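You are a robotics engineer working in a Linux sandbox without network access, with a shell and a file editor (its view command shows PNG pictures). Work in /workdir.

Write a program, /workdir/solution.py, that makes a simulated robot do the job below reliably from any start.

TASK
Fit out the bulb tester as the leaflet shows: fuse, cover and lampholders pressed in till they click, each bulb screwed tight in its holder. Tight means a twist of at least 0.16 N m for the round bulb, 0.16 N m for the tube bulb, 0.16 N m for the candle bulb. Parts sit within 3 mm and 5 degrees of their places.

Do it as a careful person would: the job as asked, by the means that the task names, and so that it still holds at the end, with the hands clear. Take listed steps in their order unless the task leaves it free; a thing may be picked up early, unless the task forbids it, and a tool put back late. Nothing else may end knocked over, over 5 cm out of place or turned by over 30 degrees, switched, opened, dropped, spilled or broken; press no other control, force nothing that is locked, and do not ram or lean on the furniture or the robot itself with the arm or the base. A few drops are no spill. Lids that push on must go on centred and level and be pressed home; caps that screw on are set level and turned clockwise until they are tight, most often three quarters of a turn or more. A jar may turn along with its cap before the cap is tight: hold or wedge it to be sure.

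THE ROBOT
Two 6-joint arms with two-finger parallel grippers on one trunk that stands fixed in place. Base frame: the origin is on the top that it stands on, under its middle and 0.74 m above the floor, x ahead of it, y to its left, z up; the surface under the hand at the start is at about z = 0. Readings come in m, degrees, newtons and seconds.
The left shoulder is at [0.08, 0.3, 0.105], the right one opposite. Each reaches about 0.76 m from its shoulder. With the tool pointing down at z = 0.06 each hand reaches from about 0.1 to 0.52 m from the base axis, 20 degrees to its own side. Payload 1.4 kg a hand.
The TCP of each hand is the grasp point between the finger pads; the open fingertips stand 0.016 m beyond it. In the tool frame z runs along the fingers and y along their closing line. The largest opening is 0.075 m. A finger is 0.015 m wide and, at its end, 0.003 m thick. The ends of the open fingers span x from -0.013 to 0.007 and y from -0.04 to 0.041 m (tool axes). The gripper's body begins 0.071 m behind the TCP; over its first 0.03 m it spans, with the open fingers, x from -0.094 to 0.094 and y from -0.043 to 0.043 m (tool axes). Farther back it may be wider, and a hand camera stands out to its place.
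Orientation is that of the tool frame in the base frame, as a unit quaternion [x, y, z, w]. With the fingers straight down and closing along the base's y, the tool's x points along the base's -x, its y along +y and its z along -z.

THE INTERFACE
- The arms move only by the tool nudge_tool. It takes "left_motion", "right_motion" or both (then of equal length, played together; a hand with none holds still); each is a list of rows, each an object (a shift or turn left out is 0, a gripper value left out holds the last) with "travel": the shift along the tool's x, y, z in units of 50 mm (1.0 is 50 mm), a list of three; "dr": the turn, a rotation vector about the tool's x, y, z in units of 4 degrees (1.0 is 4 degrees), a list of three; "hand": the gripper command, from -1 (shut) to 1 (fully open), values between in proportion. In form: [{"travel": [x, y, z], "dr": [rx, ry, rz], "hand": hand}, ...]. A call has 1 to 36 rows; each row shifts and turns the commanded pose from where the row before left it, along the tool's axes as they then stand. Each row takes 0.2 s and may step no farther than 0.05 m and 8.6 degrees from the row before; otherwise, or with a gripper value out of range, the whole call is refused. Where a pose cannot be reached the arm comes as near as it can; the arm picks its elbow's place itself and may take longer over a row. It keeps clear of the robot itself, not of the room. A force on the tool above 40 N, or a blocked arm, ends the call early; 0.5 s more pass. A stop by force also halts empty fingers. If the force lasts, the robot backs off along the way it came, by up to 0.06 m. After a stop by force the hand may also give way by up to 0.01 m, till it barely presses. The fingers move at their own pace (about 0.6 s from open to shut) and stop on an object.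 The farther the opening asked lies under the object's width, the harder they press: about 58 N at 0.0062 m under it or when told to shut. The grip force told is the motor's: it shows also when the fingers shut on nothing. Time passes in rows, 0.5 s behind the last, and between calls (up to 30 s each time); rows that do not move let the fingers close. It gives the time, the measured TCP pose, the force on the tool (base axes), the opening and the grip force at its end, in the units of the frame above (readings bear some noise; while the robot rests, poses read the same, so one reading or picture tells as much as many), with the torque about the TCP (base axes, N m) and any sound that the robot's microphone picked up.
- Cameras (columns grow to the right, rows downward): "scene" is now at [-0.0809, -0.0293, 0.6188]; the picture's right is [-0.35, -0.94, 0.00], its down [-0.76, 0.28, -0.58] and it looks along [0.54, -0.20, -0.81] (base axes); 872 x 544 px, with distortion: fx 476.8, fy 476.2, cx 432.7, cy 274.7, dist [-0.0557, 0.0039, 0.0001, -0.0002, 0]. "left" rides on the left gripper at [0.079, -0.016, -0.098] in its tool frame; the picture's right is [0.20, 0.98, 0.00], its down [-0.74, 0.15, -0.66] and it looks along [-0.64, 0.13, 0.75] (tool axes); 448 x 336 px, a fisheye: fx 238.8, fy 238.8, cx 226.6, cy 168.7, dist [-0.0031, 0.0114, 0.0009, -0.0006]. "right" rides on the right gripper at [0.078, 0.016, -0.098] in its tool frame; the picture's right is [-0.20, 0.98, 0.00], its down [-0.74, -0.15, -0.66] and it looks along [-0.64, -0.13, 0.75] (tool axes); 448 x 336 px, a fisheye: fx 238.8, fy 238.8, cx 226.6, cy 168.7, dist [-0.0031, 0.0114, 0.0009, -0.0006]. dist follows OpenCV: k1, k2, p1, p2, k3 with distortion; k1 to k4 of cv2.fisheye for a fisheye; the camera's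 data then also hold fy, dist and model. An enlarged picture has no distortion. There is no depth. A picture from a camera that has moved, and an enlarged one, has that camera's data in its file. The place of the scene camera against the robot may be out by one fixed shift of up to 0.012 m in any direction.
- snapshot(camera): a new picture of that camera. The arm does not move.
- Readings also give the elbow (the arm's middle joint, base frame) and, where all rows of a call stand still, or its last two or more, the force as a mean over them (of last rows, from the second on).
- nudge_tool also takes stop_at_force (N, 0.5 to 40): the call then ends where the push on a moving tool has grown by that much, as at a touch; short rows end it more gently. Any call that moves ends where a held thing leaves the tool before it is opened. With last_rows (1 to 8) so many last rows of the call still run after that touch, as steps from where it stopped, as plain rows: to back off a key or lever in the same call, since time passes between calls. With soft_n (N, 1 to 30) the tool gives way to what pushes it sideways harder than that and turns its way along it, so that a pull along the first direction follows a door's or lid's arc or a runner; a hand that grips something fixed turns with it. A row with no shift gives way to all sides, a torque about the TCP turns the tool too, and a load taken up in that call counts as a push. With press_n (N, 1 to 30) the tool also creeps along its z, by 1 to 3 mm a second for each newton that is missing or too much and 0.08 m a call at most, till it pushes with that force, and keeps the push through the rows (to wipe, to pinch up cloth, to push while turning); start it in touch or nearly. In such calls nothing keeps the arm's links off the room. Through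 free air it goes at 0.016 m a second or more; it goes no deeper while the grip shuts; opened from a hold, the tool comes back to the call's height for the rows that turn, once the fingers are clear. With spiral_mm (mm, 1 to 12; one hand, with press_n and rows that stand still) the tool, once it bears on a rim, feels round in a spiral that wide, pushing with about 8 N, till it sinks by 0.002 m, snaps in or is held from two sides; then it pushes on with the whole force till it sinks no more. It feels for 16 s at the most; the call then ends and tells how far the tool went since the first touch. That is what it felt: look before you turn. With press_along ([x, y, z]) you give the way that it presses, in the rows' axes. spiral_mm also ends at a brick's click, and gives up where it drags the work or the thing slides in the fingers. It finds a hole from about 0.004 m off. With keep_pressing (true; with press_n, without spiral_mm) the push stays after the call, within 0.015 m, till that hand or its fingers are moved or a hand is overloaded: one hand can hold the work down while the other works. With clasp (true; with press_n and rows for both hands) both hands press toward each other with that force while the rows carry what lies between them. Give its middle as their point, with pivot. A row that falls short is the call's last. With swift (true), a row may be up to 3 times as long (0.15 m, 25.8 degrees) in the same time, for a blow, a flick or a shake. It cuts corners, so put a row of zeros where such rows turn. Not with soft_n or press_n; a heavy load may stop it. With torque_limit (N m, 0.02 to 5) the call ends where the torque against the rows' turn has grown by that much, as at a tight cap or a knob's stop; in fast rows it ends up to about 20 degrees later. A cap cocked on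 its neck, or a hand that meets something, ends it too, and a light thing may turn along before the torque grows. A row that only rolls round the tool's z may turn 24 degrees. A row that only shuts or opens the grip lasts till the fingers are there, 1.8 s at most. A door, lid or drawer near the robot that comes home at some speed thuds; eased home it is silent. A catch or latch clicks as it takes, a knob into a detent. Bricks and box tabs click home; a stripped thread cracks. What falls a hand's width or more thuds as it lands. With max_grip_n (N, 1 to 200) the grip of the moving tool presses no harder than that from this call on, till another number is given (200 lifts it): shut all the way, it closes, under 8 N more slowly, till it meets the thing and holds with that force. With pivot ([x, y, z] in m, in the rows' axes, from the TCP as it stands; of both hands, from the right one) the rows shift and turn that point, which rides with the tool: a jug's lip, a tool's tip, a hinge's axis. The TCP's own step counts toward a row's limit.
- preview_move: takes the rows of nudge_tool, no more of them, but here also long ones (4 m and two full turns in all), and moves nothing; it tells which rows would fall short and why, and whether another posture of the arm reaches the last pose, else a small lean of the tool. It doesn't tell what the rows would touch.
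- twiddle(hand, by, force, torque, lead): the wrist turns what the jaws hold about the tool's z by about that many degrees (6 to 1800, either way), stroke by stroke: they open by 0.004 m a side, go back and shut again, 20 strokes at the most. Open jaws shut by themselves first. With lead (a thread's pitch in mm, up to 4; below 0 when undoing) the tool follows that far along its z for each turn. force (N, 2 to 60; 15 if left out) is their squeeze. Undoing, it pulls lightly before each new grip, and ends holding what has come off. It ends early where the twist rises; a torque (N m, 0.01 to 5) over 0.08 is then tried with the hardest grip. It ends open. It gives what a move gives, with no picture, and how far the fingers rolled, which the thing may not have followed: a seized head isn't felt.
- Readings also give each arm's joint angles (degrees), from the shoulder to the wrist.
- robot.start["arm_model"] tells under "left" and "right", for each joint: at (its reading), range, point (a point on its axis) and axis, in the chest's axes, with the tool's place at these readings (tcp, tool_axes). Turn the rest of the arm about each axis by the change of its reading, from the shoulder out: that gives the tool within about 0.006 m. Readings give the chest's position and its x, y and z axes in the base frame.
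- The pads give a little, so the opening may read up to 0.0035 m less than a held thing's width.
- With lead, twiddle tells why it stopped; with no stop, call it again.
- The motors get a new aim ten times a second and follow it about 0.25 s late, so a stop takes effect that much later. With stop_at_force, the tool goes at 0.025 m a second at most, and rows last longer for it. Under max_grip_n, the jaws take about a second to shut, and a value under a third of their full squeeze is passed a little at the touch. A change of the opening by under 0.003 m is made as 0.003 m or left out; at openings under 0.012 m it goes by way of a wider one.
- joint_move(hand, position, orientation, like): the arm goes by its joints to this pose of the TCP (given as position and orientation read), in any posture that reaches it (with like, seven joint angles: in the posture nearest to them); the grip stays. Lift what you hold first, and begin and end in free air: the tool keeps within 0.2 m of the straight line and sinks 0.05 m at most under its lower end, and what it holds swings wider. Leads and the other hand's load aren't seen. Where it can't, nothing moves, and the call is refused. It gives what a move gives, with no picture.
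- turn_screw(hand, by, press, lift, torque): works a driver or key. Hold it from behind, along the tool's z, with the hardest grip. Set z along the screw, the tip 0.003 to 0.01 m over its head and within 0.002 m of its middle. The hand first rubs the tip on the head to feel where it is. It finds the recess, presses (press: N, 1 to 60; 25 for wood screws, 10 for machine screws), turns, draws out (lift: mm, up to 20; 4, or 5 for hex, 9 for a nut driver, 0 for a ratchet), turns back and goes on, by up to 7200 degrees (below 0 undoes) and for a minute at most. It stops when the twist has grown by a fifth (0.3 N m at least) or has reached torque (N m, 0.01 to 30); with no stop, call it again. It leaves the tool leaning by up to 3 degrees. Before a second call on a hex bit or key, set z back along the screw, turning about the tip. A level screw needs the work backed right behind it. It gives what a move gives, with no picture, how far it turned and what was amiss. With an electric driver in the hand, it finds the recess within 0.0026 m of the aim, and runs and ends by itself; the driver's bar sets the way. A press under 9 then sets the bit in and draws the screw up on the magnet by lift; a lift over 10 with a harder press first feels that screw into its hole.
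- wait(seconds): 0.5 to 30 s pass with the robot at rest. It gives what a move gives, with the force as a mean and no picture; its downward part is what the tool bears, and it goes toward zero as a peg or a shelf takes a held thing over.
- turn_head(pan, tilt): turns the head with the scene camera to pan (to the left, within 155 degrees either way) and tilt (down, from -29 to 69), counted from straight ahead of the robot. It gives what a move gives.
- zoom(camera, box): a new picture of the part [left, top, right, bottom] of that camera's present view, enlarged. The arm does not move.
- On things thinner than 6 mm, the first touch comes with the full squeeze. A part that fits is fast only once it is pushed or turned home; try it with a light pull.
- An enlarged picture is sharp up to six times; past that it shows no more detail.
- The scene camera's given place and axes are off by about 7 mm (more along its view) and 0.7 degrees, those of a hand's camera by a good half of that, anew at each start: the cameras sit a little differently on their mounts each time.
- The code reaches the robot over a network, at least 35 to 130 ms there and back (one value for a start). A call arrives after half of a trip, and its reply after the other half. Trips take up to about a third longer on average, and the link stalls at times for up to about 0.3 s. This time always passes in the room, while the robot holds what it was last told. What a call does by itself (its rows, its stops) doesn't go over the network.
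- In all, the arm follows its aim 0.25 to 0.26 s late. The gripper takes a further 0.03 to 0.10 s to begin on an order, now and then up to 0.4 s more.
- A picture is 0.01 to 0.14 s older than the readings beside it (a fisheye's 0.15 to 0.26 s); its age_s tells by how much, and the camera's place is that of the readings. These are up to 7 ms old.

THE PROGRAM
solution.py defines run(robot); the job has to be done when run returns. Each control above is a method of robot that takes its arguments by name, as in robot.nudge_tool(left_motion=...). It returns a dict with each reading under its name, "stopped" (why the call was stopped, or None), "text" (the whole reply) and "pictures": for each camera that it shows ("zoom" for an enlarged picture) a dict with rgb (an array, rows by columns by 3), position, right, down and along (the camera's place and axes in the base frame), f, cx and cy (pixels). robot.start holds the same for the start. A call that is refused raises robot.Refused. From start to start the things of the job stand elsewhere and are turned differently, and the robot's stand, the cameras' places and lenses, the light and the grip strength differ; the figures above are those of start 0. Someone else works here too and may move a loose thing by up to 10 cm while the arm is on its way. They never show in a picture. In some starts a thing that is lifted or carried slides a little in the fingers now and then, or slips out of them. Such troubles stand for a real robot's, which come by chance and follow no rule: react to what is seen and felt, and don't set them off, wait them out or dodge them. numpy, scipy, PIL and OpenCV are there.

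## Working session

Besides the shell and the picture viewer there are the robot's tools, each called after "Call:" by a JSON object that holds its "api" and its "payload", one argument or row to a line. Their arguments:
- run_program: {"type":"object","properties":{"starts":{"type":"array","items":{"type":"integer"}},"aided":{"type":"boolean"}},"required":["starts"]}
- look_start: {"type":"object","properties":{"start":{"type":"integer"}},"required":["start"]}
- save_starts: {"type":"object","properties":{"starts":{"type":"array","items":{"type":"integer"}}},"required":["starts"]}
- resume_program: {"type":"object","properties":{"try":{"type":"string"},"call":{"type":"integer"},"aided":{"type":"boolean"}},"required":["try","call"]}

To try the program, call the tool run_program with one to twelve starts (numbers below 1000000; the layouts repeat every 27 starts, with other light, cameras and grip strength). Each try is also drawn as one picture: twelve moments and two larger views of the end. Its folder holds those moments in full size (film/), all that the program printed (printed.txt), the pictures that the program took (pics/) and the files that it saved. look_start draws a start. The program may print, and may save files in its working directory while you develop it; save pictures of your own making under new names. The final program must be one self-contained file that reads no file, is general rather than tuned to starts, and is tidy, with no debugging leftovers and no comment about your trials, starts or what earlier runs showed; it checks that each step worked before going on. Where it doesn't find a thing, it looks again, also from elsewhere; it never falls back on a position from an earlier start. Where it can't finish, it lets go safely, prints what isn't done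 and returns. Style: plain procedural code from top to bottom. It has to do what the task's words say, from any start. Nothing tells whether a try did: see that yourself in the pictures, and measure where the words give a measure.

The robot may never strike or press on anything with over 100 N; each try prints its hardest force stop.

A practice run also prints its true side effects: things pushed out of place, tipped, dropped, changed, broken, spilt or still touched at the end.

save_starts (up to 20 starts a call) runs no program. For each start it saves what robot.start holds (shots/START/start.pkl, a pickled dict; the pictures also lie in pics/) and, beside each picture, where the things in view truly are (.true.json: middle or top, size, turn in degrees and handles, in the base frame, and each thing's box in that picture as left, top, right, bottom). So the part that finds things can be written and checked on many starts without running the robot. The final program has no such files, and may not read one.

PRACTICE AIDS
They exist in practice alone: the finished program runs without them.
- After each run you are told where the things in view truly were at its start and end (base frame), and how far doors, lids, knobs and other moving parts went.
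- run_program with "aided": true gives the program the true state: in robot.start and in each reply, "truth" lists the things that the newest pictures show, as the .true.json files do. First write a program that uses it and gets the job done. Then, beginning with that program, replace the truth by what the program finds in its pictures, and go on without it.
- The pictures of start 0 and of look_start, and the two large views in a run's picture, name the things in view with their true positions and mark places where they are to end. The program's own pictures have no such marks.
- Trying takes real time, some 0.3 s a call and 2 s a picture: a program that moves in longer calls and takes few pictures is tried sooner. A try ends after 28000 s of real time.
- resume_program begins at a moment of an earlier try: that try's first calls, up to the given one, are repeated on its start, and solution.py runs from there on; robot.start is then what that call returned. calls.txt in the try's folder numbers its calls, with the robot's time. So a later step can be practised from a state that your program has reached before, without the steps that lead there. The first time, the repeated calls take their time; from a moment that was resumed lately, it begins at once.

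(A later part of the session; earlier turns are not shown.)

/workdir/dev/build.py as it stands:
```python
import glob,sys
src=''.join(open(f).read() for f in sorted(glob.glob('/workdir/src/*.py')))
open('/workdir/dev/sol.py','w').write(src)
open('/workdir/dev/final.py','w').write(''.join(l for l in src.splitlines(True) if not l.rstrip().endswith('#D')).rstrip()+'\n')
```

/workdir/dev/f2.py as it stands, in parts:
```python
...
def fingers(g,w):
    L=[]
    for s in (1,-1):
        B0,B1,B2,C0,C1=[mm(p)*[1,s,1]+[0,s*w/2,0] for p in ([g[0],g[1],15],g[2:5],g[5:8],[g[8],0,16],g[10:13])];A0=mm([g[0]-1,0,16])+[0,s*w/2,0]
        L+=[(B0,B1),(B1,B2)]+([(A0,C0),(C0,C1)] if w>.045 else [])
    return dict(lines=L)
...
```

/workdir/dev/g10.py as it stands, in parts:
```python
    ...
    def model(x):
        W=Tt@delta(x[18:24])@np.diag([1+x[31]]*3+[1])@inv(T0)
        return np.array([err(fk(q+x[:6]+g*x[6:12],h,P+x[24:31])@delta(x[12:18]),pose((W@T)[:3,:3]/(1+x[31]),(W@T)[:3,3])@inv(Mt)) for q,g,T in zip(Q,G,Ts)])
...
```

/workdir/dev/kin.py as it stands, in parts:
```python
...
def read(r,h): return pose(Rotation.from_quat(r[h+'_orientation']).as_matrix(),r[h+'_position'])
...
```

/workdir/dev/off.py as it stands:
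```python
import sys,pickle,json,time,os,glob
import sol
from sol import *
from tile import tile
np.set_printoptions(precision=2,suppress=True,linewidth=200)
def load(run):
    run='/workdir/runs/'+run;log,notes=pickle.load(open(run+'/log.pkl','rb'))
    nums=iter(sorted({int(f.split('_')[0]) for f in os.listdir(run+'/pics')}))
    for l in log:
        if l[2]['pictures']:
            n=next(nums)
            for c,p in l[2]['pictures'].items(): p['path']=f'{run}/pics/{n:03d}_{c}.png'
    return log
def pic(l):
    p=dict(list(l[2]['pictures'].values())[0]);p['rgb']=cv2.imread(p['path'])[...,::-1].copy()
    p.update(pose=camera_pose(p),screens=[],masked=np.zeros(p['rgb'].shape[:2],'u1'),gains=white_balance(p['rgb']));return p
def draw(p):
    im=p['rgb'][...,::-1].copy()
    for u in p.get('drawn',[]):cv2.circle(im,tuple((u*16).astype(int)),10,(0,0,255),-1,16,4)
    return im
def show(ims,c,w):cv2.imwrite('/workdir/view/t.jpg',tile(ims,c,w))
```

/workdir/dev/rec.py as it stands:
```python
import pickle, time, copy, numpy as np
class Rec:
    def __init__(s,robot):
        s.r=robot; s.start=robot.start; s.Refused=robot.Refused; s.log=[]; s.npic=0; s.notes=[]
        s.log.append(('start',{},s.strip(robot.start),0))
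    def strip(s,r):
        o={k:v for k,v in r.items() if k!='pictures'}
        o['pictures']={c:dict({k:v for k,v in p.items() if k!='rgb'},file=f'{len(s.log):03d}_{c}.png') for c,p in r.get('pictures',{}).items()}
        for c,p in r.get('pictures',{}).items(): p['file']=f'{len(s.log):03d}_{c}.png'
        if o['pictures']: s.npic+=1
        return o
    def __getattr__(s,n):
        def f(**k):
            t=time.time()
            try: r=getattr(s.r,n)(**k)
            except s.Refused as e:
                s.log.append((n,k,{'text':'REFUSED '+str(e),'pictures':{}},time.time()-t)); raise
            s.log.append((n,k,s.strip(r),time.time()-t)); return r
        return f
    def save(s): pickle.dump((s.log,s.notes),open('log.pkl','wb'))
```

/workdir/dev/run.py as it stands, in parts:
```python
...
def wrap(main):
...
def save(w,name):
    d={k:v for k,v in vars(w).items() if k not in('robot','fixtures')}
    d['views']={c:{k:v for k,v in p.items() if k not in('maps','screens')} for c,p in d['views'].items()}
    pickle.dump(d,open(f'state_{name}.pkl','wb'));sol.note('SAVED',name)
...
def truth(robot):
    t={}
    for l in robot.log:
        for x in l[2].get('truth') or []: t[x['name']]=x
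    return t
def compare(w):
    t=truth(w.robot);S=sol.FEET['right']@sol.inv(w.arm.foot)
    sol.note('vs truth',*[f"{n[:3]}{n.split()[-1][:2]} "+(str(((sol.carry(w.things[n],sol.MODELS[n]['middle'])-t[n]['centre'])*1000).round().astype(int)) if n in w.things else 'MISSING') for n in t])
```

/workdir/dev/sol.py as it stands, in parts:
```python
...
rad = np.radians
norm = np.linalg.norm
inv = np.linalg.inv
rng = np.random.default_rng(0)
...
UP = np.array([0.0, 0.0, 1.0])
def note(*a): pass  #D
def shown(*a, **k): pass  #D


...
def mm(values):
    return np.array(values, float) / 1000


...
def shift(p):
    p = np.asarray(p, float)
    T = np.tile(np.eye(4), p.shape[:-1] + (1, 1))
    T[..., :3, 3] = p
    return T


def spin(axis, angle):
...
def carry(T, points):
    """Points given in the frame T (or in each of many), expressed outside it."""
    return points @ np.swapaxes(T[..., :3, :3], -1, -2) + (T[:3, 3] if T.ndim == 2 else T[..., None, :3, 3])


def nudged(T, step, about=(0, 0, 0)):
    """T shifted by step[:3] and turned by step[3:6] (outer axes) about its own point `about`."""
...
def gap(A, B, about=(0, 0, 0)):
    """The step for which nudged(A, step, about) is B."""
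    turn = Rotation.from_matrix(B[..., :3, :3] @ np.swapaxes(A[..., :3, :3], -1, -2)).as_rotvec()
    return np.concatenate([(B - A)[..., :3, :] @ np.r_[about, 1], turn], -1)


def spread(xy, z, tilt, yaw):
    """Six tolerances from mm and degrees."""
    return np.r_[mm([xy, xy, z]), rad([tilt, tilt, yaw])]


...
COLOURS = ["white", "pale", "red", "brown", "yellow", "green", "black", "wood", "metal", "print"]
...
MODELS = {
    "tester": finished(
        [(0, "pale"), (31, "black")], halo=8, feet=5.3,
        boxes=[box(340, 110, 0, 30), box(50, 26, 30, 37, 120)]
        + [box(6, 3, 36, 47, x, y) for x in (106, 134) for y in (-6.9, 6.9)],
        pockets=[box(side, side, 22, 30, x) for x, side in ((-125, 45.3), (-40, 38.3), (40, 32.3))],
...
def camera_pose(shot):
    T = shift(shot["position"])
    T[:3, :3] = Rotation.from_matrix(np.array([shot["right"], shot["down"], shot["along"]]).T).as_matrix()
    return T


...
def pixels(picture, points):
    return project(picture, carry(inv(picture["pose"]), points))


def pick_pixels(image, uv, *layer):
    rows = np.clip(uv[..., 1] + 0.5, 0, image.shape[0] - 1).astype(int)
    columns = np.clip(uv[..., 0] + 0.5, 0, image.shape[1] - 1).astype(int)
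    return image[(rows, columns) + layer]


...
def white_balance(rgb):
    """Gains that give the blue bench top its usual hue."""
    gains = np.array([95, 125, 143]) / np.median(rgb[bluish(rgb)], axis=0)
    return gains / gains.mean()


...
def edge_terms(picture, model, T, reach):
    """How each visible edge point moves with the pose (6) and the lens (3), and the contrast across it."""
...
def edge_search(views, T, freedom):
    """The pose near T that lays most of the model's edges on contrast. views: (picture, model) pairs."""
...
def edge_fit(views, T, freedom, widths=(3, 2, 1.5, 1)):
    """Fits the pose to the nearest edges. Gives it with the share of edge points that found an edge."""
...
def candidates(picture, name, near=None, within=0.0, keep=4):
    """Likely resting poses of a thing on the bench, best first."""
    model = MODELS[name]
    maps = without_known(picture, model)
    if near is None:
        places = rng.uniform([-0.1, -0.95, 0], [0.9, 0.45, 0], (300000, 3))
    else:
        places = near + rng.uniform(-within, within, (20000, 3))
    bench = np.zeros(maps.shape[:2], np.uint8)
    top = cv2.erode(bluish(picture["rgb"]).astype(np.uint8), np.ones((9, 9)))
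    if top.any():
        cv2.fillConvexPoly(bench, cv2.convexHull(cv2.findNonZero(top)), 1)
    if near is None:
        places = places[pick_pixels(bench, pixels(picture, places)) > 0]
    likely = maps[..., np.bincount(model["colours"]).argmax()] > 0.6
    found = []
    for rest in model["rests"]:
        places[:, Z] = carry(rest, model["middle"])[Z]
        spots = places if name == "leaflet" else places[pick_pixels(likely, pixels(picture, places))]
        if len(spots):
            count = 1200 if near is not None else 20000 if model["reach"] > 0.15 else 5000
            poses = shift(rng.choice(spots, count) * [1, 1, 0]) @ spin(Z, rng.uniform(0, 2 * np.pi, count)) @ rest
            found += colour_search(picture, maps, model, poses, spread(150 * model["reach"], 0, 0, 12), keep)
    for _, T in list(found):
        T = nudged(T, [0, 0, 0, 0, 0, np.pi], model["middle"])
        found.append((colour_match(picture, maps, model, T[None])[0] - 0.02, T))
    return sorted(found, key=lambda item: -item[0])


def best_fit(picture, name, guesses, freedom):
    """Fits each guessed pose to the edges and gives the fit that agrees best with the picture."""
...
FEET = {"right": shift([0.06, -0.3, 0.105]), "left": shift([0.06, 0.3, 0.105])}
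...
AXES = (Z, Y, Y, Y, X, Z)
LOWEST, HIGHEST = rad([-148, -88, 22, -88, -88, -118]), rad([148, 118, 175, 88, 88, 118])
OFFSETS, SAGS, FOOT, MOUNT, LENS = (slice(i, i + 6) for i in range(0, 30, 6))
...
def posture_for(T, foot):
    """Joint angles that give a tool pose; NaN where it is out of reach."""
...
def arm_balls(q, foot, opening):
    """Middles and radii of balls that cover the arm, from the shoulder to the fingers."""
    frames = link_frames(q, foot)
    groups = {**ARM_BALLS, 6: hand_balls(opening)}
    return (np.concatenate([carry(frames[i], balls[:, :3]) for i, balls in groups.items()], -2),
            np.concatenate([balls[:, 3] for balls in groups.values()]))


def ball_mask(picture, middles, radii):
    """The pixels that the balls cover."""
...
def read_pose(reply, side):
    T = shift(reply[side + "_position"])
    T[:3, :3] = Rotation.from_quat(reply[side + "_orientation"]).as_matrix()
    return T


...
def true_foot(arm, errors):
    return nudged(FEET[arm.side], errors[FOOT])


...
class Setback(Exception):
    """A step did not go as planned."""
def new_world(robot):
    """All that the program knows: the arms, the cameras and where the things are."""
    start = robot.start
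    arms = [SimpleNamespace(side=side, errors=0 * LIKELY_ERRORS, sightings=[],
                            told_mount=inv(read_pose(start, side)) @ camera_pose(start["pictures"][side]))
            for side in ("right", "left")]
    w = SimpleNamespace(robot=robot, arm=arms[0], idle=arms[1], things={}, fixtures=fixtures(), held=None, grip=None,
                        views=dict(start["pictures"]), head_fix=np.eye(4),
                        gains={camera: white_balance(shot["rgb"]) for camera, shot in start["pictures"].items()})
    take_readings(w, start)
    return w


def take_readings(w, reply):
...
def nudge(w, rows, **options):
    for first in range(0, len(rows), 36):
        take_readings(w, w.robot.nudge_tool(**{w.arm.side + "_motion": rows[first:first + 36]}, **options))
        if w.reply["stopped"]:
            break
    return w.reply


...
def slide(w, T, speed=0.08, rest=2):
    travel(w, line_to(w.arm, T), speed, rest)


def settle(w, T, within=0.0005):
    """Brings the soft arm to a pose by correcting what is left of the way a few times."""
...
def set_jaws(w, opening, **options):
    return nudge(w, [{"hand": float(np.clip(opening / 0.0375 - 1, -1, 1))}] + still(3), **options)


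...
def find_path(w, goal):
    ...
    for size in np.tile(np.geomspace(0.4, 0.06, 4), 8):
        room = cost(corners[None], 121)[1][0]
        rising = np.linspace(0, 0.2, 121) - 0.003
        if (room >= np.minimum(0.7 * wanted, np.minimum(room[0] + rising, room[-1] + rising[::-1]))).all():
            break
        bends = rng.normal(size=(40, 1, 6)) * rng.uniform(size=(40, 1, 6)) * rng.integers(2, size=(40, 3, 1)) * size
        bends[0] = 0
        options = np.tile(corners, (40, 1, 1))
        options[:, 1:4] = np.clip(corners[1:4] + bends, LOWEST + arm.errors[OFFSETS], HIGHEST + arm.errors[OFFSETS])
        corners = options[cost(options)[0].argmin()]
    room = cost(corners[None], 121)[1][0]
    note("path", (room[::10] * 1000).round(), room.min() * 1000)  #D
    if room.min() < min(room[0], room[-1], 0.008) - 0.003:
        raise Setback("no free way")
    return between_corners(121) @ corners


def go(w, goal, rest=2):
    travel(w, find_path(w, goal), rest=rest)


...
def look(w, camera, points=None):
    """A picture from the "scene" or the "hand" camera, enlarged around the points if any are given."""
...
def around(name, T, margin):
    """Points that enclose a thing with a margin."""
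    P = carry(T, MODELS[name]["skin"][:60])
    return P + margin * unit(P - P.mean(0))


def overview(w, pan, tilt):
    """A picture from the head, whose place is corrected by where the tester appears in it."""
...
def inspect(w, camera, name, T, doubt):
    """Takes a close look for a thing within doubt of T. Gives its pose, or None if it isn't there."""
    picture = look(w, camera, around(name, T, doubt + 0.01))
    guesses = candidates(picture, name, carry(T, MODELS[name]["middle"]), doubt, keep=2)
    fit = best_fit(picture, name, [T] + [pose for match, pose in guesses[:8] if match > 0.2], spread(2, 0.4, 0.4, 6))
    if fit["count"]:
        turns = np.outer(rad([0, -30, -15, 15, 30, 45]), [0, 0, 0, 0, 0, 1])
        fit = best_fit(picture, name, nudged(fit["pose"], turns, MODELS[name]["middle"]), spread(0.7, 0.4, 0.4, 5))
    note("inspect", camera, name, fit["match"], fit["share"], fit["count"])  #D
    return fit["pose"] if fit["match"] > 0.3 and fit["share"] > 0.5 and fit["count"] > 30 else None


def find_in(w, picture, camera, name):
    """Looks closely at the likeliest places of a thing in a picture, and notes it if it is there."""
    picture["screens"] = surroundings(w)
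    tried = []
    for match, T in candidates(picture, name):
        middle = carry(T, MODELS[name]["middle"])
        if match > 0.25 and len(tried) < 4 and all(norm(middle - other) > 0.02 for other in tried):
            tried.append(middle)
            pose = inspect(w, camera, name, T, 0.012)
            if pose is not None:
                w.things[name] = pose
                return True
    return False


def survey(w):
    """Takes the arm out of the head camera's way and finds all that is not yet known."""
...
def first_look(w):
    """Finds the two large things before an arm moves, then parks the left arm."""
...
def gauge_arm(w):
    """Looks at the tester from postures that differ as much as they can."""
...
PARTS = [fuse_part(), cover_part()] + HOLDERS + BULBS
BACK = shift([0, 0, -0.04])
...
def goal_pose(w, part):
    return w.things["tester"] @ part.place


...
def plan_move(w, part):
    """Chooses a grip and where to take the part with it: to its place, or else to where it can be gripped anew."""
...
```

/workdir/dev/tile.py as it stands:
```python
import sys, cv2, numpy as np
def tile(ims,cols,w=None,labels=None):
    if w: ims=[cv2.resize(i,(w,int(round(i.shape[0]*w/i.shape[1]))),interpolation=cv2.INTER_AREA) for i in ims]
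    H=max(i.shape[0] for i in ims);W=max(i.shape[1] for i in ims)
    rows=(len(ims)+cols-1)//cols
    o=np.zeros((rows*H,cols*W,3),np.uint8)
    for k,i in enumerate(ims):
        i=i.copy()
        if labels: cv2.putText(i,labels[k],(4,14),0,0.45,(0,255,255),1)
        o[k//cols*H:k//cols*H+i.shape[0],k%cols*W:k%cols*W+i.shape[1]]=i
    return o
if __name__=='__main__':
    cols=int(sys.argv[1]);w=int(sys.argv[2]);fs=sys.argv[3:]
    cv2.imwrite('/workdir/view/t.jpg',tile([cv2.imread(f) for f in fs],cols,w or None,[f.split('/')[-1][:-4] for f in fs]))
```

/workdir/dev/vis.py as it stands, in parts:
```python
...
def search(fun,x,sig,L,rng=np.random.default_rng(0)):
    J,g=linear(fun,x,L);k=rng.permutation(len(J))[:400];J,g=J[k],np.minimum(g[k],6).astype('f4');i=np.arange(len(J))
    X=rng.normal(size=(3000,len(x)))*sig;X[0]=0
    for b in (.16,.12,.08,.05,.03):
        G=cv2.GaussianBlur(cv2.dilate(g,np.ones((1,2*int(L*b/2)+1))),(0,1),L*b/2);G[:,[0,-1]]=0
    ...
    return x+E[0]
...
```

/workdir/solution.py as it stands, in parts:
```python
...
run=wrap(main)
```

```bash
cd /workdir && grep -v "path\|travel" runs/012_start8/notes.txt | cut -c1-260 | head -50; echo; grep -v "path\|travel" runs/012_start2/notes.txt | head -13| cut -c1-160;  grep "path\|travel" runs/012_start2/notes.txt | tail -4; cd dev; python -c "
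from off import *
L=load('012_start2');print(L[-1][2]['text'][:1500]); print(len(L[-1][1]['right_motion']))"
```

```text
[9 20s r29] inspect scene fuse cover 0.917 0.99 95
[10 20s r32] inspect scene tube bulb 0.889 0.95 228
[11 20s r35] inspect scene bulb block 0.936 0.995 209
[12 20s r40] inspect scene candle bulb 0.92 0.926 226
[13 20s r43] inspect scene fuse cradle 0.888 0.904 272
[14 20s r47] inspect scene brown lampholder 0.925 1 155
[15 20s r51] inspect scene black lampholder 0.582 1 237
[16 20s r55] inspect scene round bulb 0.886 0.923 204
[17 20s r59] inspect scene white lampholder 0.794 0.949 223
[18 20s r62] inspect scene cartridge fuse 0.738 0.274 59
[19 20s r64] inspect scene cartridge fuse 0.00514 0.958 46
[20 20s r65] inspect scene cartridge fuse 0.333 0.877 57
[20 20s r65] vs truth whila [-12   4   0] roubu [-14   4   1] blala [-12   5   0] tubbu [-15   3   0] brola [-11   4  -1] canbu [-13   4   0] carfu [ 181 -154    0] fusco [-13   4   0] bulbl [-13   2  -1] fuscr [-13   2  -1] leale [-9  2 -1]
[25 56s r74] fingers [0.99 0.99 0.99 0.99] [-1.38 -1.56  0.19 -0.39 -0.33  0.36]
[28 56s r78] tester 0.9 646 [  6.47  -9.46  -6.38 -35.03  31.81  68.8 ]
[33 65s r84] fingers [0.96 0.96 0.96 0.96] [ 0.05 -0.01 -0.04  1.11 -1.65  0.73]
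[36 65s r89] tester 0.901 860 [ 0.98 -4.91  2.77  2.66  2.66  0.22]
[40 74s r96] tester 0.938 978 [ 1.74  0.59  1.4   9.98 -4.   -2.28]
[44 79s r102] tester 0.761 505 [-0.44  1.33  0.31 13.54 -7.44 -3.39]
[48 84s r108] tester 0.902 766 [ 1.94 -0.18 -0.33 -6.87  2.18 -2.71]
[52 88s r112] tester 0.9 542 [ -0.42   2.49  -0.93  23.71 -16.23   5.26]
[56 92s r117] tester 0.938 878 [-1.33  0.4  -0.11 -2.08  2.5   2.13]
[60 96s r120] tester 0.913 672 [-0.41  0.11 -1.64  3.39  8.37 -3.7 ]
[65 106s r129] tester 0.882 770 [ 0.07  1.4   1.33  4.48 -3.78  5.21]
[69 110s r133] tester 0.824 526 [0.01 1.14 0.18 1.88 0.51 2.52]
[73 114s r138] tester 0.927 831 [ 0.02  0.73 -0.47  5.15  4.31  1.85]
[77 119s r143] tester 0.822 690 [ 0.59 -1.39 -1.11 -4.18  6.83 -3.79]
[77 119s r143] errors [-0.03  0.67  0.1  -2.41 -0.22  3.87  0.    0.09  0.04  0.64  1.01  0.23] [-21.81   2.29   3.28   1.48 -21.81  -5.     1.99   1.72   0.24   0.63  -6.69  -2.05   0.61   1.43   0.26] 
 [[  0.09  -0.26   0.11  -0.24   7.01   1.69]
 [  0.46  -0.42  -0.01   2.01  -0.23  -1.74]
 [ -0.1   -0.18  -0.08  -1.66   6.26   0.99]
 [  0.07   1.01   0.33   5.21  -1.14  -0.29]
 [ -0.88   0.7   -0.41   0.89  -2.12   2.77]
 [  0.27   0.58  -0.07  -3.8    2.89   1.43]
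 [ -1.29   0.22   0.06   2.73  -0.79   4.05]
 [  0.29  -1.54   0.54 -22.69  18.04  -2.91]
 [  0.32  -0.52  -0.54   1.33   1.95  -1.52]
 [  0.42   0.19   1.13  -3.02  -6.04   3.12]
 [  0.23  -0.21  -0.32   0.76   1.41  -2.23]
 [  0.42  -0.5   -0.16  -0.25   0.18  -2.27]
 [ -0.09  -0.32   0.23  -2.2   -1.68  -1.97]
 [ -0.61   1.01   0.65   2.65  -5.33   3.2 ]]
[77 119s r143] vs truth whila [43  4  0] roubu [-14   4   1] blala [-12   5   0] tubbu [-15   3   0] brola [-11   4  -1] canbu [-13   4   0] carfu [ 181 -154    0] fusco [-13   4   0] bulbl [-13   2  -1] fuscr [-13   2  -1] leale [-9  2 -1]
[77 119s r143] SAVED a

[9 20s r30] inspect scene fuse cover 0.907 1 96
[10 20s r33] inspect scene tube bulb 0.936 0.953 221
[11 20s r36] inspect scene bulb block 0.964 0.99 208
[12 20s r39] inspect scene candle bulb 0.877 0.9 217
[13 20s r43] inspect scene fuse cradle 0.887 0.934 281
[14 20s r46] inspect scene brown lampholder 0.846 0.969 221
[15 20s r51] inspect scene black lampholder 0.677 0.987 231
[16 20s r56] inspect scene round bulb 0.839 0.865 186
[17 20s r61] inspect scene white lampholder 0.733 0.97 228
[18 20s r64] inspect scene cartridge fuse 0.289 0.934 57
[19 20s r65] inspect scene cartridge fuse 0.0112 0.909 60
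[23 47s r72] inspect scene cartridge fuse 0.853 0.981 211
[23 47s r72] vs truth whila [-2  4  0] roubu [-2  4  0] blala [-2  4  0] tubbu [-2  4  0] brola [-2  4  0] canbu [-1  3  0] carfu [-2  4  0] fusco [-2  4  0] fu
[68 109s r133] path [50. 50. 50. 50. 50. 50. 50. 50. 50. 50. 50. 50. 50.] 50
[69 113s r135] travel [ 68.1    6.2   97.03  76.51  18.91 112.33] miss [-20.71   7.65   0.83] [-1.07 -6.99  6.65]
    travel(w, find_path(w, goal), rest=rest)
  File "/workdir/dev/sol.py", line 744, in travel
time_s: 113.0
left_position: [0.3584, 0.2987, 0.6326]
left_orientation: [0.0, 0.466, 0.0, 0.885]
left_force: [-0.7, -1.3, -0.9]
left_wrist_torque: [0.0, 0.02, 0.02]
left_gripper_width: 0.075
left_finger_force: 0.1
left_joint angles: [0.5, -25.1, 0.0, 80.3, 0.4, 90.4, -0.3]
left_elbow: [-0.032, 0.301, 0.344]
right_position: [0.2033, 0.0014, 0.1352]
right_orientation: [0.417, 0.891, 0.039, 0.173]
right_force: [0.8, 0.6, 0.1]
right_wrist_torque: [-0.01, 0.04, 0.04]
right_gripper_width: 0.075
right_finger_force: 0.1
right_joint angles: [68.1, 5.5, 0.0, 96.1, 74.8, 110.2, 117.7]
right_elbow: [0.0771, -0.2581, 0.3683]
right hand out of reach, approached as far as the arm can: row 10 (row 10: joint 6 at its end (1 is at the shoulder); short by 0.01 m and 3.0 degrees)
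right joints allow a turn about the tool's z of: [0.0, -240.0]
chest position: [-0.0, -0.0001, 0.1049]
chest axes: [[1.0, 0.0, 0.0], [0.0, 1.0, 0.0], [0.0, 0.0, 1.0]]
head pan, tilt: [-55.0, 56.1]
16
```

```bash
cd /workdir && python dev/tile.py 3 430 runs/012_start8/fit/018_*cartridge* runs/012_start8/fit/020_*cartridge* runs/012_start2/fit/018_*cartridge*
```

```text
(no output)
```

View /workdir/view/t.jpg

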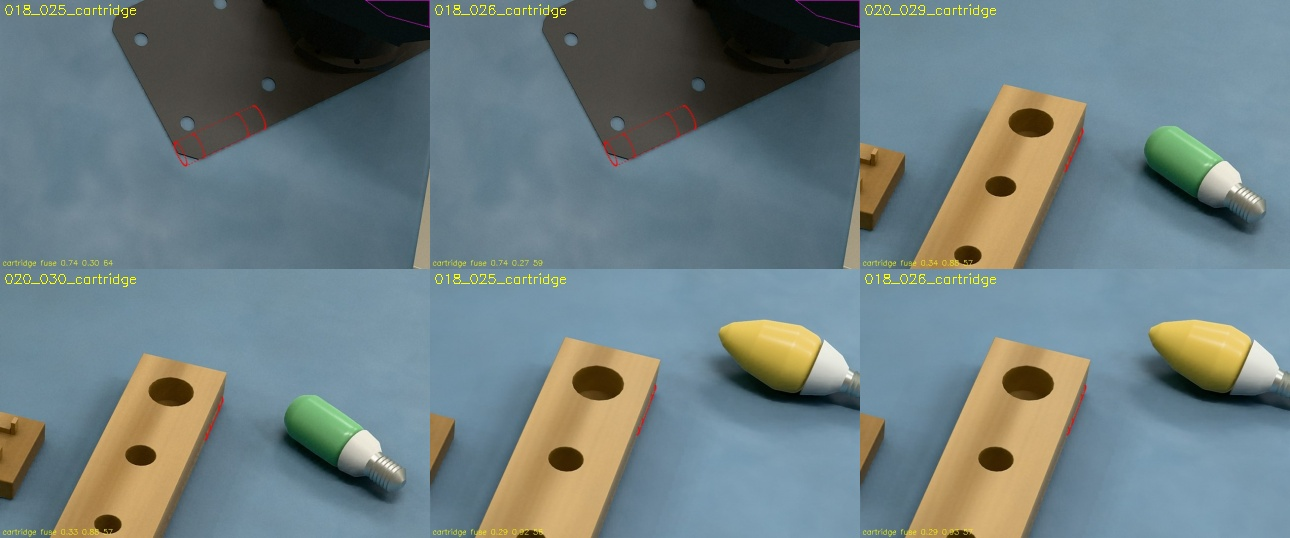

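```bash
cd /workdir && ls runs/012_start8/pics | head -12 | tr '\n' ' '; python dev/tile.py 2 700 runs/012_start8/pics/003_scene.png runs/012_start2/pics/003_scene.png
```

```text
000_left.json 000_left.png 000_right.json 000_right.png 000_scene.json 000_scene.png 002_scene.json 002_scene.png 003_zoom.json 003_zoom.png 009_scene.json 009_scene.png [ WARN:0@0.009] global loadsave.cpp:275 findDecoder imread_('runs/012_start8/pics/003_scene.png'): can't open/read file: check file path/integrity
[ WARN:0@0.009] global loadsave.cpp:275 findDecoder imread_('runs/012_start2/pics/003_scene.png'): can't open/read file: check file path/integrity
Traceback (most recent call last):
  File "/workdir/dev/tile.py", line 14, in <module>
    cv2.imwrite('/workdir/view/t.jpg',tile([cv2.imread(f) for f in fs],cols,w or None,[f.split('/')[-1][:-4] for f in fs]))
                                      ~~~~^^^^^^^^^^^^^^^^^^^^^^^^^^^^^^^^^^^^^^^^^^^^^^^^^^^^^^^^^^^^^^^^^^^^^^^^^^^^^^^^
  File "/workdir/dev/tile.py", line 3, in tile
    if w: ims=[cv2.resize(i,(w,int(round(i.shape[0]*w/i.shape[1]))),interpolation=cv2.INTER_AREA) for i in ims]
                                         ^^^^^^^
AttributeError: 'NoneType' object has no attribute 'shape'
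```

View /workdir/view/t.jpg

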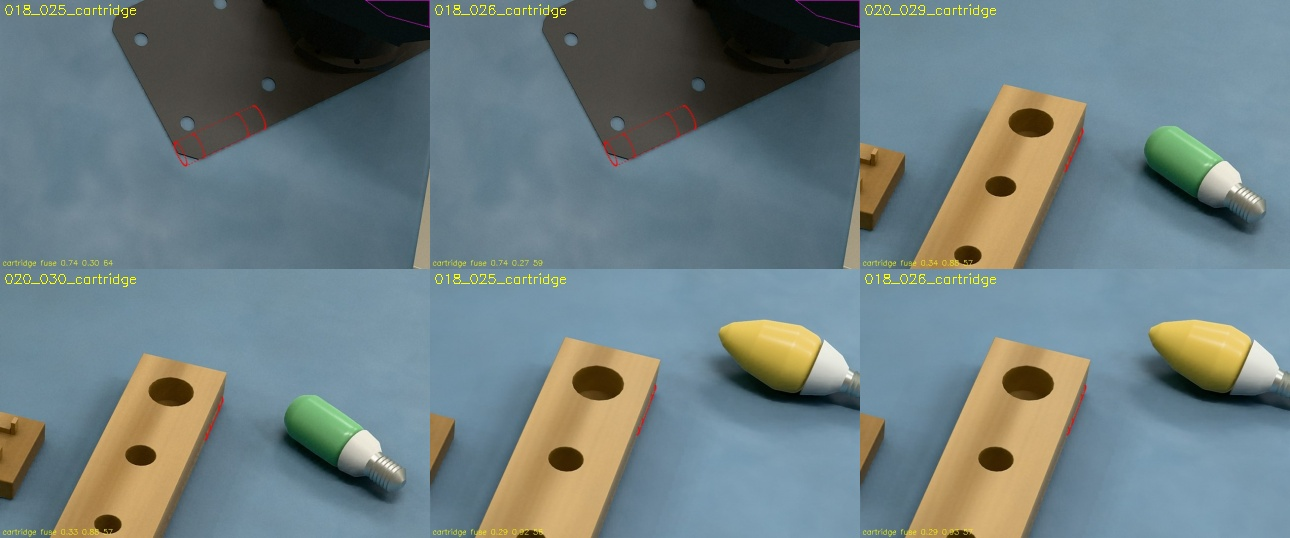

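```bash
cd /workdir && python dev/tile.py 2 700 runs/012_start8/pics/009_scene.png runs/012_start2/pics/009_scene.png
```

```text
(no output)
```

View /workdir/view/t.jpg

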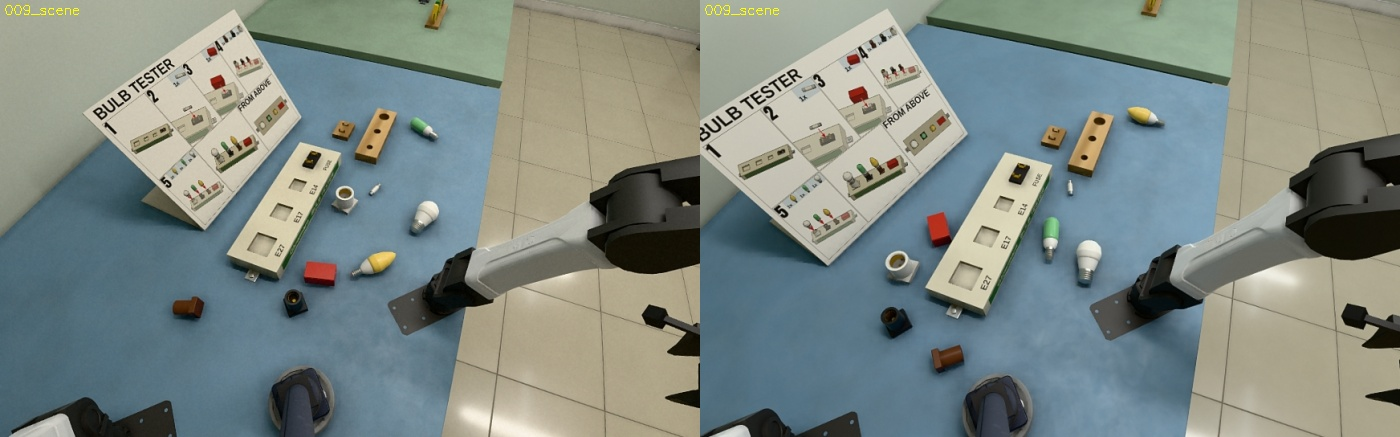

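```bash
cd /workdir && export OMP_NUM_THREADS=1 && cat dev/t2.py dev/t6.py | cut -c1-220; python - <<'E'
import re
def sub(f,a,b):
    s=open(f).read();assert s.count(a)==1,(f,a,s.count(a));open(f,'w').write(s.replace(a,b))
open('/workdir/dev/ed.py','w').write('''import subprocess,glob
def sub(f,a,b):
    f=glob.glob('/workdir/src/'+f+'*')[0]
    s=open(f).read();assert s.count(a)==1,(f,a,s.count(a));open(f,'w').write(s.replace(a,b))
    subprocess.run(['python','/workdir/dev/build.py'])
def fn(f,name,new):
    import re
    f=glob.glob('/workdir/src/'+f+'*')[0];s=open(f).read()
    m=re.search(r'^def '+name+r'\\(.*?(?=\\n\\n\\n|\\Z)',s,re.S|re.M);assert m,name
    open(f,'w').write(s[:m.start()]+new.strip('\\n')+s[m.end():] if new else s[:m.start()]+s[m.end()+3:])
    subprocess.run(['python','/workdir/dev/build.py'])
''')
E
```

```text
from off import *
for run in ['009_start3','009_start12','009_start22','009_start21','009_start1']:
    log=load(run);S=[l for l in log if l[0]=='snapshot'];tr={t['name']:t for t in log[0][2]['truth']}
    for l in [log[0]]+S[:2]:
        p=pic(l);L=tr['leaflet'];T=shift(np.array(L['centre'])*[1,1,0])@spin(Z,rad(L['yaw']))
        t=best_fit(p,'tester',[T for _,T in candidates(p,'tester',keep=3)],spread(10,15,1,3))
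        M=MODELS['leaflet'];F=spread(15,15,2,2);f=edge_fit([(p,M)],edge_search([(p,M)],edge_search([(p,M)],T,F),F/3),F)
        print(run,p['f'],L['size'],'%.2f'%t['share'],(t['pose'][:3,3]*1000).round(),'%.2f'%f['share'],(carry(inv(T)@f['pose'],M['corners'][:4])*1000).round()[[0,2]].tolist())
# build offline worlds for all layouts from start pictures + truth
from off import *
Wd={}
for s in [s for s in range(27) if s!=16]:
    st=pickle.load(open(f'../shots/{s}/start.pkl','rb'));tr={}
    for f in glob.glob(f'../shots/{s}/pics/*.true.json'):tr.update({t['name']:t for t in json.load(open(f))['things']})
    if os.path.exists(f'../runs/009_start{s}'):
        for l in load(f'009_start{s}'):
            for t in l[2].get('truth') or []:tr.setdefault(t['name'],t)
    p=st['pictures']['scene'];p.update(pose=camera_pose(p),gains=white_balance(p['rgb']),screens=[])
    B=[arm_balls(posture_for(read_pose(st,h),FEET[h]),FEET[h],.075) for h in FEET]
    p['masked']=ball_mask(p,np.vstack([b[0] for b in B]),np.concatenate([b[1] for b in B]))
    T=best_fit(p,'tester',[T for _,T in candidates(p,'tester',keep=5)],spread(10,15,.7,3))['pose']
    T0=shift(T[:3,3]*[1,1,0]+[0,0,.0053])@spin(Z,np.arctan2(T[1,0],T[0,0]));p['pose']=T0@inv(T)@p['pose'];th={};E=[]
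    for n,t in tr.items():
        m=MODELS[n];c=np.array(t['centre']);tilt=90 if 'cartr' in n else t['tilt']
        R=spin(Z,rad(t['yaw']))@spin(Y,rad(tilt))
        if n!='leaflet':
            C=[x for x in candidates(p,n,c,.025,keep=2) if abs(np.degrees(np.arccos(x[1][2,2].clip(-1,1)))-tilt)<8]
            if C and C[0][0]>.5:E.append(c-carry(C[0][1],m['middle']))
            if C and t['tilt']>45:R=C[0][1].copy();R[:3,3]=0
        th[n]=shift(c)@R@shift(-m['middle'])
        if 'cartr' in n:th[n][2,3]=.00505
    e=np.median(E,0)*[1,1,0];th['tester']=shift(e)@T0;Wd[s]=th;print(s,len(th),len(E),(th['tester'][:2,3]*1000).round(),end='; ')
pickle.dump(Wd,open('worlds.pkl','wb'))
```

```bash
cd /workdir/dev && export OMP_NUM_THREADS=1 && python - <<'E'
from ed import *
sub('b','''    likely = maps[..., np.bincount(model["colours"]).argmax()] > 0.6
    found = []
    for rest in model["rests"]:
        places[:, Z] = carry(rest, model["middle"])[Z]
        spots = places if name == "leaflet" else places[pick_pixels(likely, pixels(picture, places))]
        if len(spots):
            count = 1200 if near is not None else 20000 if model["reach"] > 0.15 else 5000
            poses = shift(rng.choice(spots, count) * [1, 1, 0]) @ spin(Z, rng.uniform(0, 2 * np.pi, count)) @ rest
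''','''    likely = maps[..., model["colours"][np.abs(model["spots"][:, Z] - model["middle"][Z]).argmin()]] > 0.6
    blobs = cv2.connectedComponents(cv2.dilate((likely | (name == "leaflet")).astype(np.uint8), None))[1]
    found = []
    for rest in model["rests"]:
        places[:, Z] = carry(rest, model["middle"])[Z]
        blob = pick_pixels(blobs, pixels(picture, places))
        chances = (blob > 0) / np.bincount(blob)[blob] ** (0.6 if model["reach"] < 0.06 else 0)
        if blob.any():
            count = 1200 if near is not None else 20000 if model["reach"] > 0.15 else 5000
            spots = rng.choice(places, count, p=chances / chances.sum())
            poses = shift(spots * [1, 1, 0]) @ spin(Z, rng.uniform(0, 2 * np.pi, count)) @ rest
''')
sub('e','fit["match"] > 0.3 and','fit["match"] > 0.42 and')
sub('e','for match, T in candidates(picture, name):','for match, T in candidates(picture, name, keep=9 // len(MODELS[name]["rests"])):')
sub('d','np.clip(corners[1:4] + bends, LOWEST + arm.errors[OFFSETS], HIGHEST + arm.errors[OFFSETS])','np.clip(corners[1:4] + bends, *(arm.errors[OFFSETS] + [LOWEST + rad(3), HIGHEST - rad(3)]))')
sub('c','rad([-148, -88, 22, -88, -88, -118]), rad([148, 118, 175, 88, 88, 118])','rad([-147, -87, 22, -87, -87, -116]), rad([147, 117, 174, 87, 87, 116])')
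E
cat > t9.py <<'E'
from off import *
import sol
print({n:COLOURS[m["colours"][np.abs(m["spots"][:, Z] - m["middle"][Z]).argmin()]] for n,m in MODELS.items()})
Wd=pickle.load(open('worlds.pkl','rb'));name=sys.argv[1]
for s in Wd:
    st=pickle.load(open(f'../shots/{s}/start.pkl','rb'))
    p=st['pictures']['scene'];p.update(pose=camera_pose(p),gains=white_balance(p['rgb']),screens=[])
    B=[arm_balls(posture_for(read_pose(st,h),FEET[h]),FEET[h],.075) for h in FEET]
    p['masked']=ball_mask(p,np.vstack([b[0] for b in B]),np.concatenate([b[1] for b in B]))
    th=Wd[s]
    if name not in th:continue
    T=best_fit(p,'tester',[th['tester']]*2,spread(10,15,.7,3))['pose'];p['pose']=th['tester']@inv(T)@p['pose']
    c=carry(th[name],MODELS[name]['middle'])
    if pick_pixels(p['masked'],pixels(p,c)):continue
    p['screens']=[(MODELS[n],T) for n,T in th.items() if n!=name]
    print(s,' '.join('%.2f%s'%(m,'*'*int(norm(carry(T,MODELS[name]['middle'])-c)<.015)) for m,T in candidates(p,name,keep=9)[:8:2]),end=' | ')
E
python t9.py 'cartridge fuse'
```

```text
{'tester': 'pale', 'leaflet': 'print', 'bulb block': 'wood', 'fuse cradle': 'wood', 'cartridge fuse': 'white', 'fuse cover': 'red', 'white lampholder': 'white', 'black lampholder': 'black', 'brown lampholder': 'brown', 'round bulb': 'white', 'tube bulb': 'green', 'candle bulb': 'yellow'}
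1 0.87* 0.74 0.72 0.69 | 2 0.89* 0.88* 0.87* 0.84* | 3 0.93* 0.89* 0.79 0.74 | 4 0.75 0.73 0.73 0.70 | 5 0.86* 0.79* 0.73 0.69 | 6 0.90* 0.77 0.74 0.73 | 7 0.89* 0.88* 0.83* 0.82* | 8 0.89* 0.82 0.80* 0.76 | 10 0.93* 0.77 0.76 0.75 | 11 0.82* 0.82* 0.78* 0.72 | 12 0.85 0.81 0.80 0.79 | 13 0.87* 0.84* 0.74 0.72 | 14 0.73 0.70 0.69* 0.68 | 15 0.73* 0.71 0.69* 0.65 | 17 0.91* 0.89* 0.84* 0.69 | 18 0.85* 0.83* 0.78 0.77* | 19 0.83 0.82 0.81 0.78* | 20 0.76 0.74 0.71 0.69 | 23 0.85* 0.84* 0.81 0.79* | 24 0.89* 0.83* 0.78 0.76 | 25 0.81 0.76 0.76 0.74* | 26 0.80 0.74 0.73 0.71 | 
```

```bash
cd /workdir/dev && export OMP_NUM_THREADS=1 && python - <<'E'
from ed import *
sub('e','len(tried) < 4','len(tried) < 6')
sub('c','return nudged(FEET[arm.side], errors[FOOT])','return arm.trim @ nudged(FEET[arm.side], errors[FOOT])')
sub('d','sightings=[],\n','sightings=[], trim=np.eye(4),\n')
sub('d','''        if w.reply["stopped"]:
            break
''','''        if options or w.reply["stopped"] or "sound" in w.reply["text"] or "reach" in w.reply["text"]: note("  nudge", options, "F", np.array(w.reply["right_force"]), "M", np.array(w.reply["right_wrist_torque"]), "open", w.arm.opening * 1000, w.reply["right_finger_force"], [t for t in w.reply["text"].splitlines() if not t.startswith(("left_", "right_", "time", "chest", "head", "right joints"))])  #D
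        if w.reply["stopped"]:
            break
''')
E
cat > ../src/g_handling.py <<'E'


# ---------------------------------------------------------------- taking a part

def nearest_twin(part, T, like):
    options = T @ part.twins
    return options[norm(gap(like, options)[:, 3:], axis=1).argmin()]


def reach_for(w, part):
    """Brings the open hand before the part and checks with its camera that the part is still there."""
    for _ in range(3):
        known, move = w.things[part.name], plan_move(w, part)
        if move is None:
            raise Setback("no way to grip the " + part.name)
        go(w, posture_for(move.take @ BACK, w.arm.foot))
        set_jaws(w, move.opening)
        seen = inspect(w, "hand", part.name, known, 0.012)
        if seen is None:
            del w.things[part.name]
            raise Setback("the %s is not where it was" % part.name)
        seen = w.things[part.name] = nearest_twin(part, seen, known)
        change = gap(known, seen, MODELS[part.name]["middle"])
        note("hand sees", part.name, change[:3] * 1000, np.degrees(change[3:]))  #D
        if norm(change[:3]) < 0.01 and norm(change[3:]) < rad(8):
            move.take = seen @ inv(known) @ move.take
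            return move
    raise Setback("the %s does not keep still" % part.name)


def take(w, part):
    move = reach_for(w, part)
    settle(w, move.take @ shift(BACK[:3, 3] / 2), 0.001)
    settle(w, move.take, 0.001)
    set_jaws(w, 0, max_grip_n=part.squeeze)
    if abs(w.arm.opening + 0.001 - move.width) > 0.005:
        raise Setback("the grip on the %s missed" % part.name)
    w.held, w.grip = part.name, inv(w.things.pop(part.name)) @ w.arm.tool
    w.grip = w.grip @ shift(gap(np.eye(4), inv(w.grip) @ move.grip)[:3] * [0, 1, 0])
    slide(w, shift(0.025 * UP) @ move.take)
    return move


def measure_grip(w, pictures, freedom):
    """Fits how the held part sits in the fingers. freedom is along the tool's axes."""
    model = MODELS[w.held]
    views = [(dict(p, pose=inv(p["tool"]) @ p["pose"], screens=[(m, inv(p["tool"]) @ T) for m, T in p["screens"]]),
              model) for p in pictures]
    fits = [edge_fit(views, edge_search(views, inv(w.grip), freedom * size), freedom) for size in (0.2, 1, 1, 2)]
    fit = max(fits, key=lambda fit: fit["share"])
    for p, m in views: edge_terms(p, m, fit["pose"], 1); shown(p, "held %.2f %d" % (fit["share"], fit["count"]))  #D
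    d = gap(inv(w.grip), fit["pose"], carry(w.grip, mm([0, 0, 8]))); note("held", fit["share"], fit["count"], d[:3] * 1000, np.degrees(d[3:]))  #D
    w.grip = inv(fit["pose"])


def trim_arm(w, picture):
    """Takes out what is left of the arm's error in this posture, by where the tester appears to the hand."""
    views, tester = [(picture, MODELS["tester"])], w.things["tester"]
    fit = edge_fit(views, edge_search(views, tester, spread(1, 1, 0.2, 0.2)), spread(1.5, 1.5, 0.4, 0.4))
    shown(picture, "trim %.2f %d" % (fit["share"], fit["count"]))  #D
    d = gap(w.arm.tool, tester @ inv(fit["pose"]) @ w.arm.tool); note("trim", fit["share"], fit["count"], d[:3] * 1000, np.degrees(d[3:]))  #D
    if fit["share"] > 0.6 and fit["count"] > 60:
        change = tester @ inv(fit["pose"])
        w.arm.trim = change @ w.arm.trim
        picture.update(pose=change @ picture["pose"], tool=change @ picture["tool"])
        take_readings(w, w.reply)


def line_up(w, part, height):
    """Holds the part straight over its place, as both cameras see it."""
    goal = goal_pose(w, part)
    over = shift(height * UP) @ goal
    settle(w, over @ w.grip, 0.001)
    close = look(w, "hand", np.vstack([around(part.name, over, 0.015), around(part.name, goal, 0.03)]))
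    trim_arm(w, close)
    measure_grip(w, [close, look(w, "scene", around(part.name, over, 0.01))], spread(1, 1, 2, 2))
    settle(w, over @ w.grip)
E
python build.py; cd ..; cat > solution.py <<'E'
import sys; sys.path.insert(0,'/workdir/dev')
from run import *
from sol import *
import sol
def where(w,part):
    g=goal_pose(w,part);T=w.arm.tool@inv(w.grip);d=gap(g,nearest_twin(part,T,g));R=w.things['tester'][:3,:3];sol.note('  AT',d[:3]@R*1000,np.degrees(d[3:]@R),truth(w.robot)[part.name]['centre'])
def main(robot):
    w=new_world(robot)
    first_look(w);survey(w);compare(w)
    gauge_arm(w);compare(w);overview(w,-25,56);save(w,'a')
    part=PARTS[0]
    move=take(w,part)
    measure_grip(w,[look(w,'hand',around(part.name,w.arm.tool@inv(w.grip),.01))],spread(1.5,1.5,4,4))
    part.place=inv(w.things['tester'])@nearest_twin(part,goal_pose(w,part),move.leave@inv(w.grip))
    go(w,posture_for(shift(.025*UP)@goal_pose(w,part)@w.grip,w.arm.foot))
    line_up(w,part,.018);where(w,part)
    line_up(w,part,.010);where(w,part)
    save(w,'b')
run=wrap(main)
E
```

```text
(no output)
```

Call:
{"api": "run_program", "payload": {
  "starts": [2,8],
  "aided": true
}}

```text
start 2: the program ran to its end; ended at 193 s after 107 calls; force stops 0; side effects: tester fuse is still touched; picture: runs/013_start2/film.png
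truly, at the start (base frame, m): white lampholder middle [0.296, 0.077, 0.022], turned -129.0 degrees; round bulb middle [0.164, -0.235, 0.019], turned -160.0 degrees; black lampholder middle [0.201, 0.109, 0.022], turned 10.0 degrees; tube bulb middle [0.24, -0.197, 0.014], turned -120.0 degrees; brown lampholder middle [0.108, 0.045, 0.015], turned -94.0 degrees; candle bulb middle [0.457, -0.559, 0.017], turned -74.0 degrees; cartridge fuse middle [0.342, -0.291, 0.005], turned -23.0 degrees; fuse cover middle [0.35, -0.008, 0.014], turned -5.0 degrees; fuse cradle middle [0.495, -0.325, 0.012], turned -45.0 degrees; bulb block middle [0.438, -0.396, 0.012], turned -45.0 degrees; leaflet middle [0.562, 0.085, 0.133], turned -57.0 degrees
truly, at the end (base frame, m): white lampholder middle [0.296, 0.077, 0.022], turned -129.0 degrees; round bulb middle [0.164, -0.235, 0.019], turned -160.0 degrees; black lampholder middle [0.201, 0.109, 0.022], turned 10.0 degrees; tube bulb middle [0.24, -0.197, 0.014], turned -120.0 degrees; brown lampholder middle [0.108, 0.045, 0.015], turned -94.0 degrees; candle bulb middle [0.457, -0.559, 0.017], turned -74.0 degrees; cartridge fuse middle [0.396, -0.197, 0.062], turned -45.0 degrees; fuse cover middle [0.35, -0.008, 0.014], turned -5.0 degrees; fuse cradle middle [0.495, -0.325, 0.012], turned -45.0 degrees; bulb block middle [0.438, -0.396, 0.012], turned -45.0 degrees; leaflet middle [0.562, 0.085, 0.133], turned -57.0 degrees

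start 8: the program ran to its end; ended at 173 s after 100 calls; force stops 0; side effects: tester fuse is still touched; picture: runs/013_start8/film.png
truly, at the start (base frame, m): white lampholder middle [0.339, -0.226, 0.022], turned -58.0 degrees; round bulb middle [0.225, -0.36, 0.019], turned 173.0 degrees; black lampholder middle [0.161, -0.044, 0.022], turned 178.0 degrees; tube bulb middle [0.475, -0.523, 0.014], turned -76.0 degrees; brown lampholder middle [0.233, 0.141, 0.015], turned 65.0 degrees; candle bulb middle [0.17, -0.21, 0.017], turned 154.0 degrees; cartridge fuse middle [0.348, -0.307, 0.005], turned -63.0 degrees; fuse cover middle [0.197, -0.109, 0.014], turned 59.0 degrees; bulb block middle [0.509, -0.396, 0.012], turned -45.0 degrees; fuse cradle middle [0.566, -0.325, 0.012], turned -45.0 degrees; leaflet middle [0.608, -0.019, 0.133], turned -50.0 degrees
truly, at the end (base frame, m): white lampholder middle [0.339, -0.226, 0.022], turned -58.0 degrees; round bulb middle [0.225, -0.36, 0.019], turned 173.0 degrees; black lampholder middle [0.161, -0.044, 0.022], turned 178.0 degrees; tube bulb middle [0.475, -0.523, 0.014], turned -76.0 degrees; brown lampholder middle [0.233, 0.141, 0.015], turned 65.0 degrees; candle bulb middle [0.17, -0.21, 0.017], turned 154.0 degrees; cartridge fuse middle [0.466, -0.198, 0.061], turned -45.0 degrees; fuse cover middle [0.197, -0.109, 0.014], turned 59.0 degrees; fuse cradle middle [0.566, -0.325, 0.012], turned -45.0 degrees; bulb block middle [0.509, -0.396, 0.012], turned -45.0 degrees; leaflet middle [0.608, -0.019, 0.133], turned -50.0 degrees
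```

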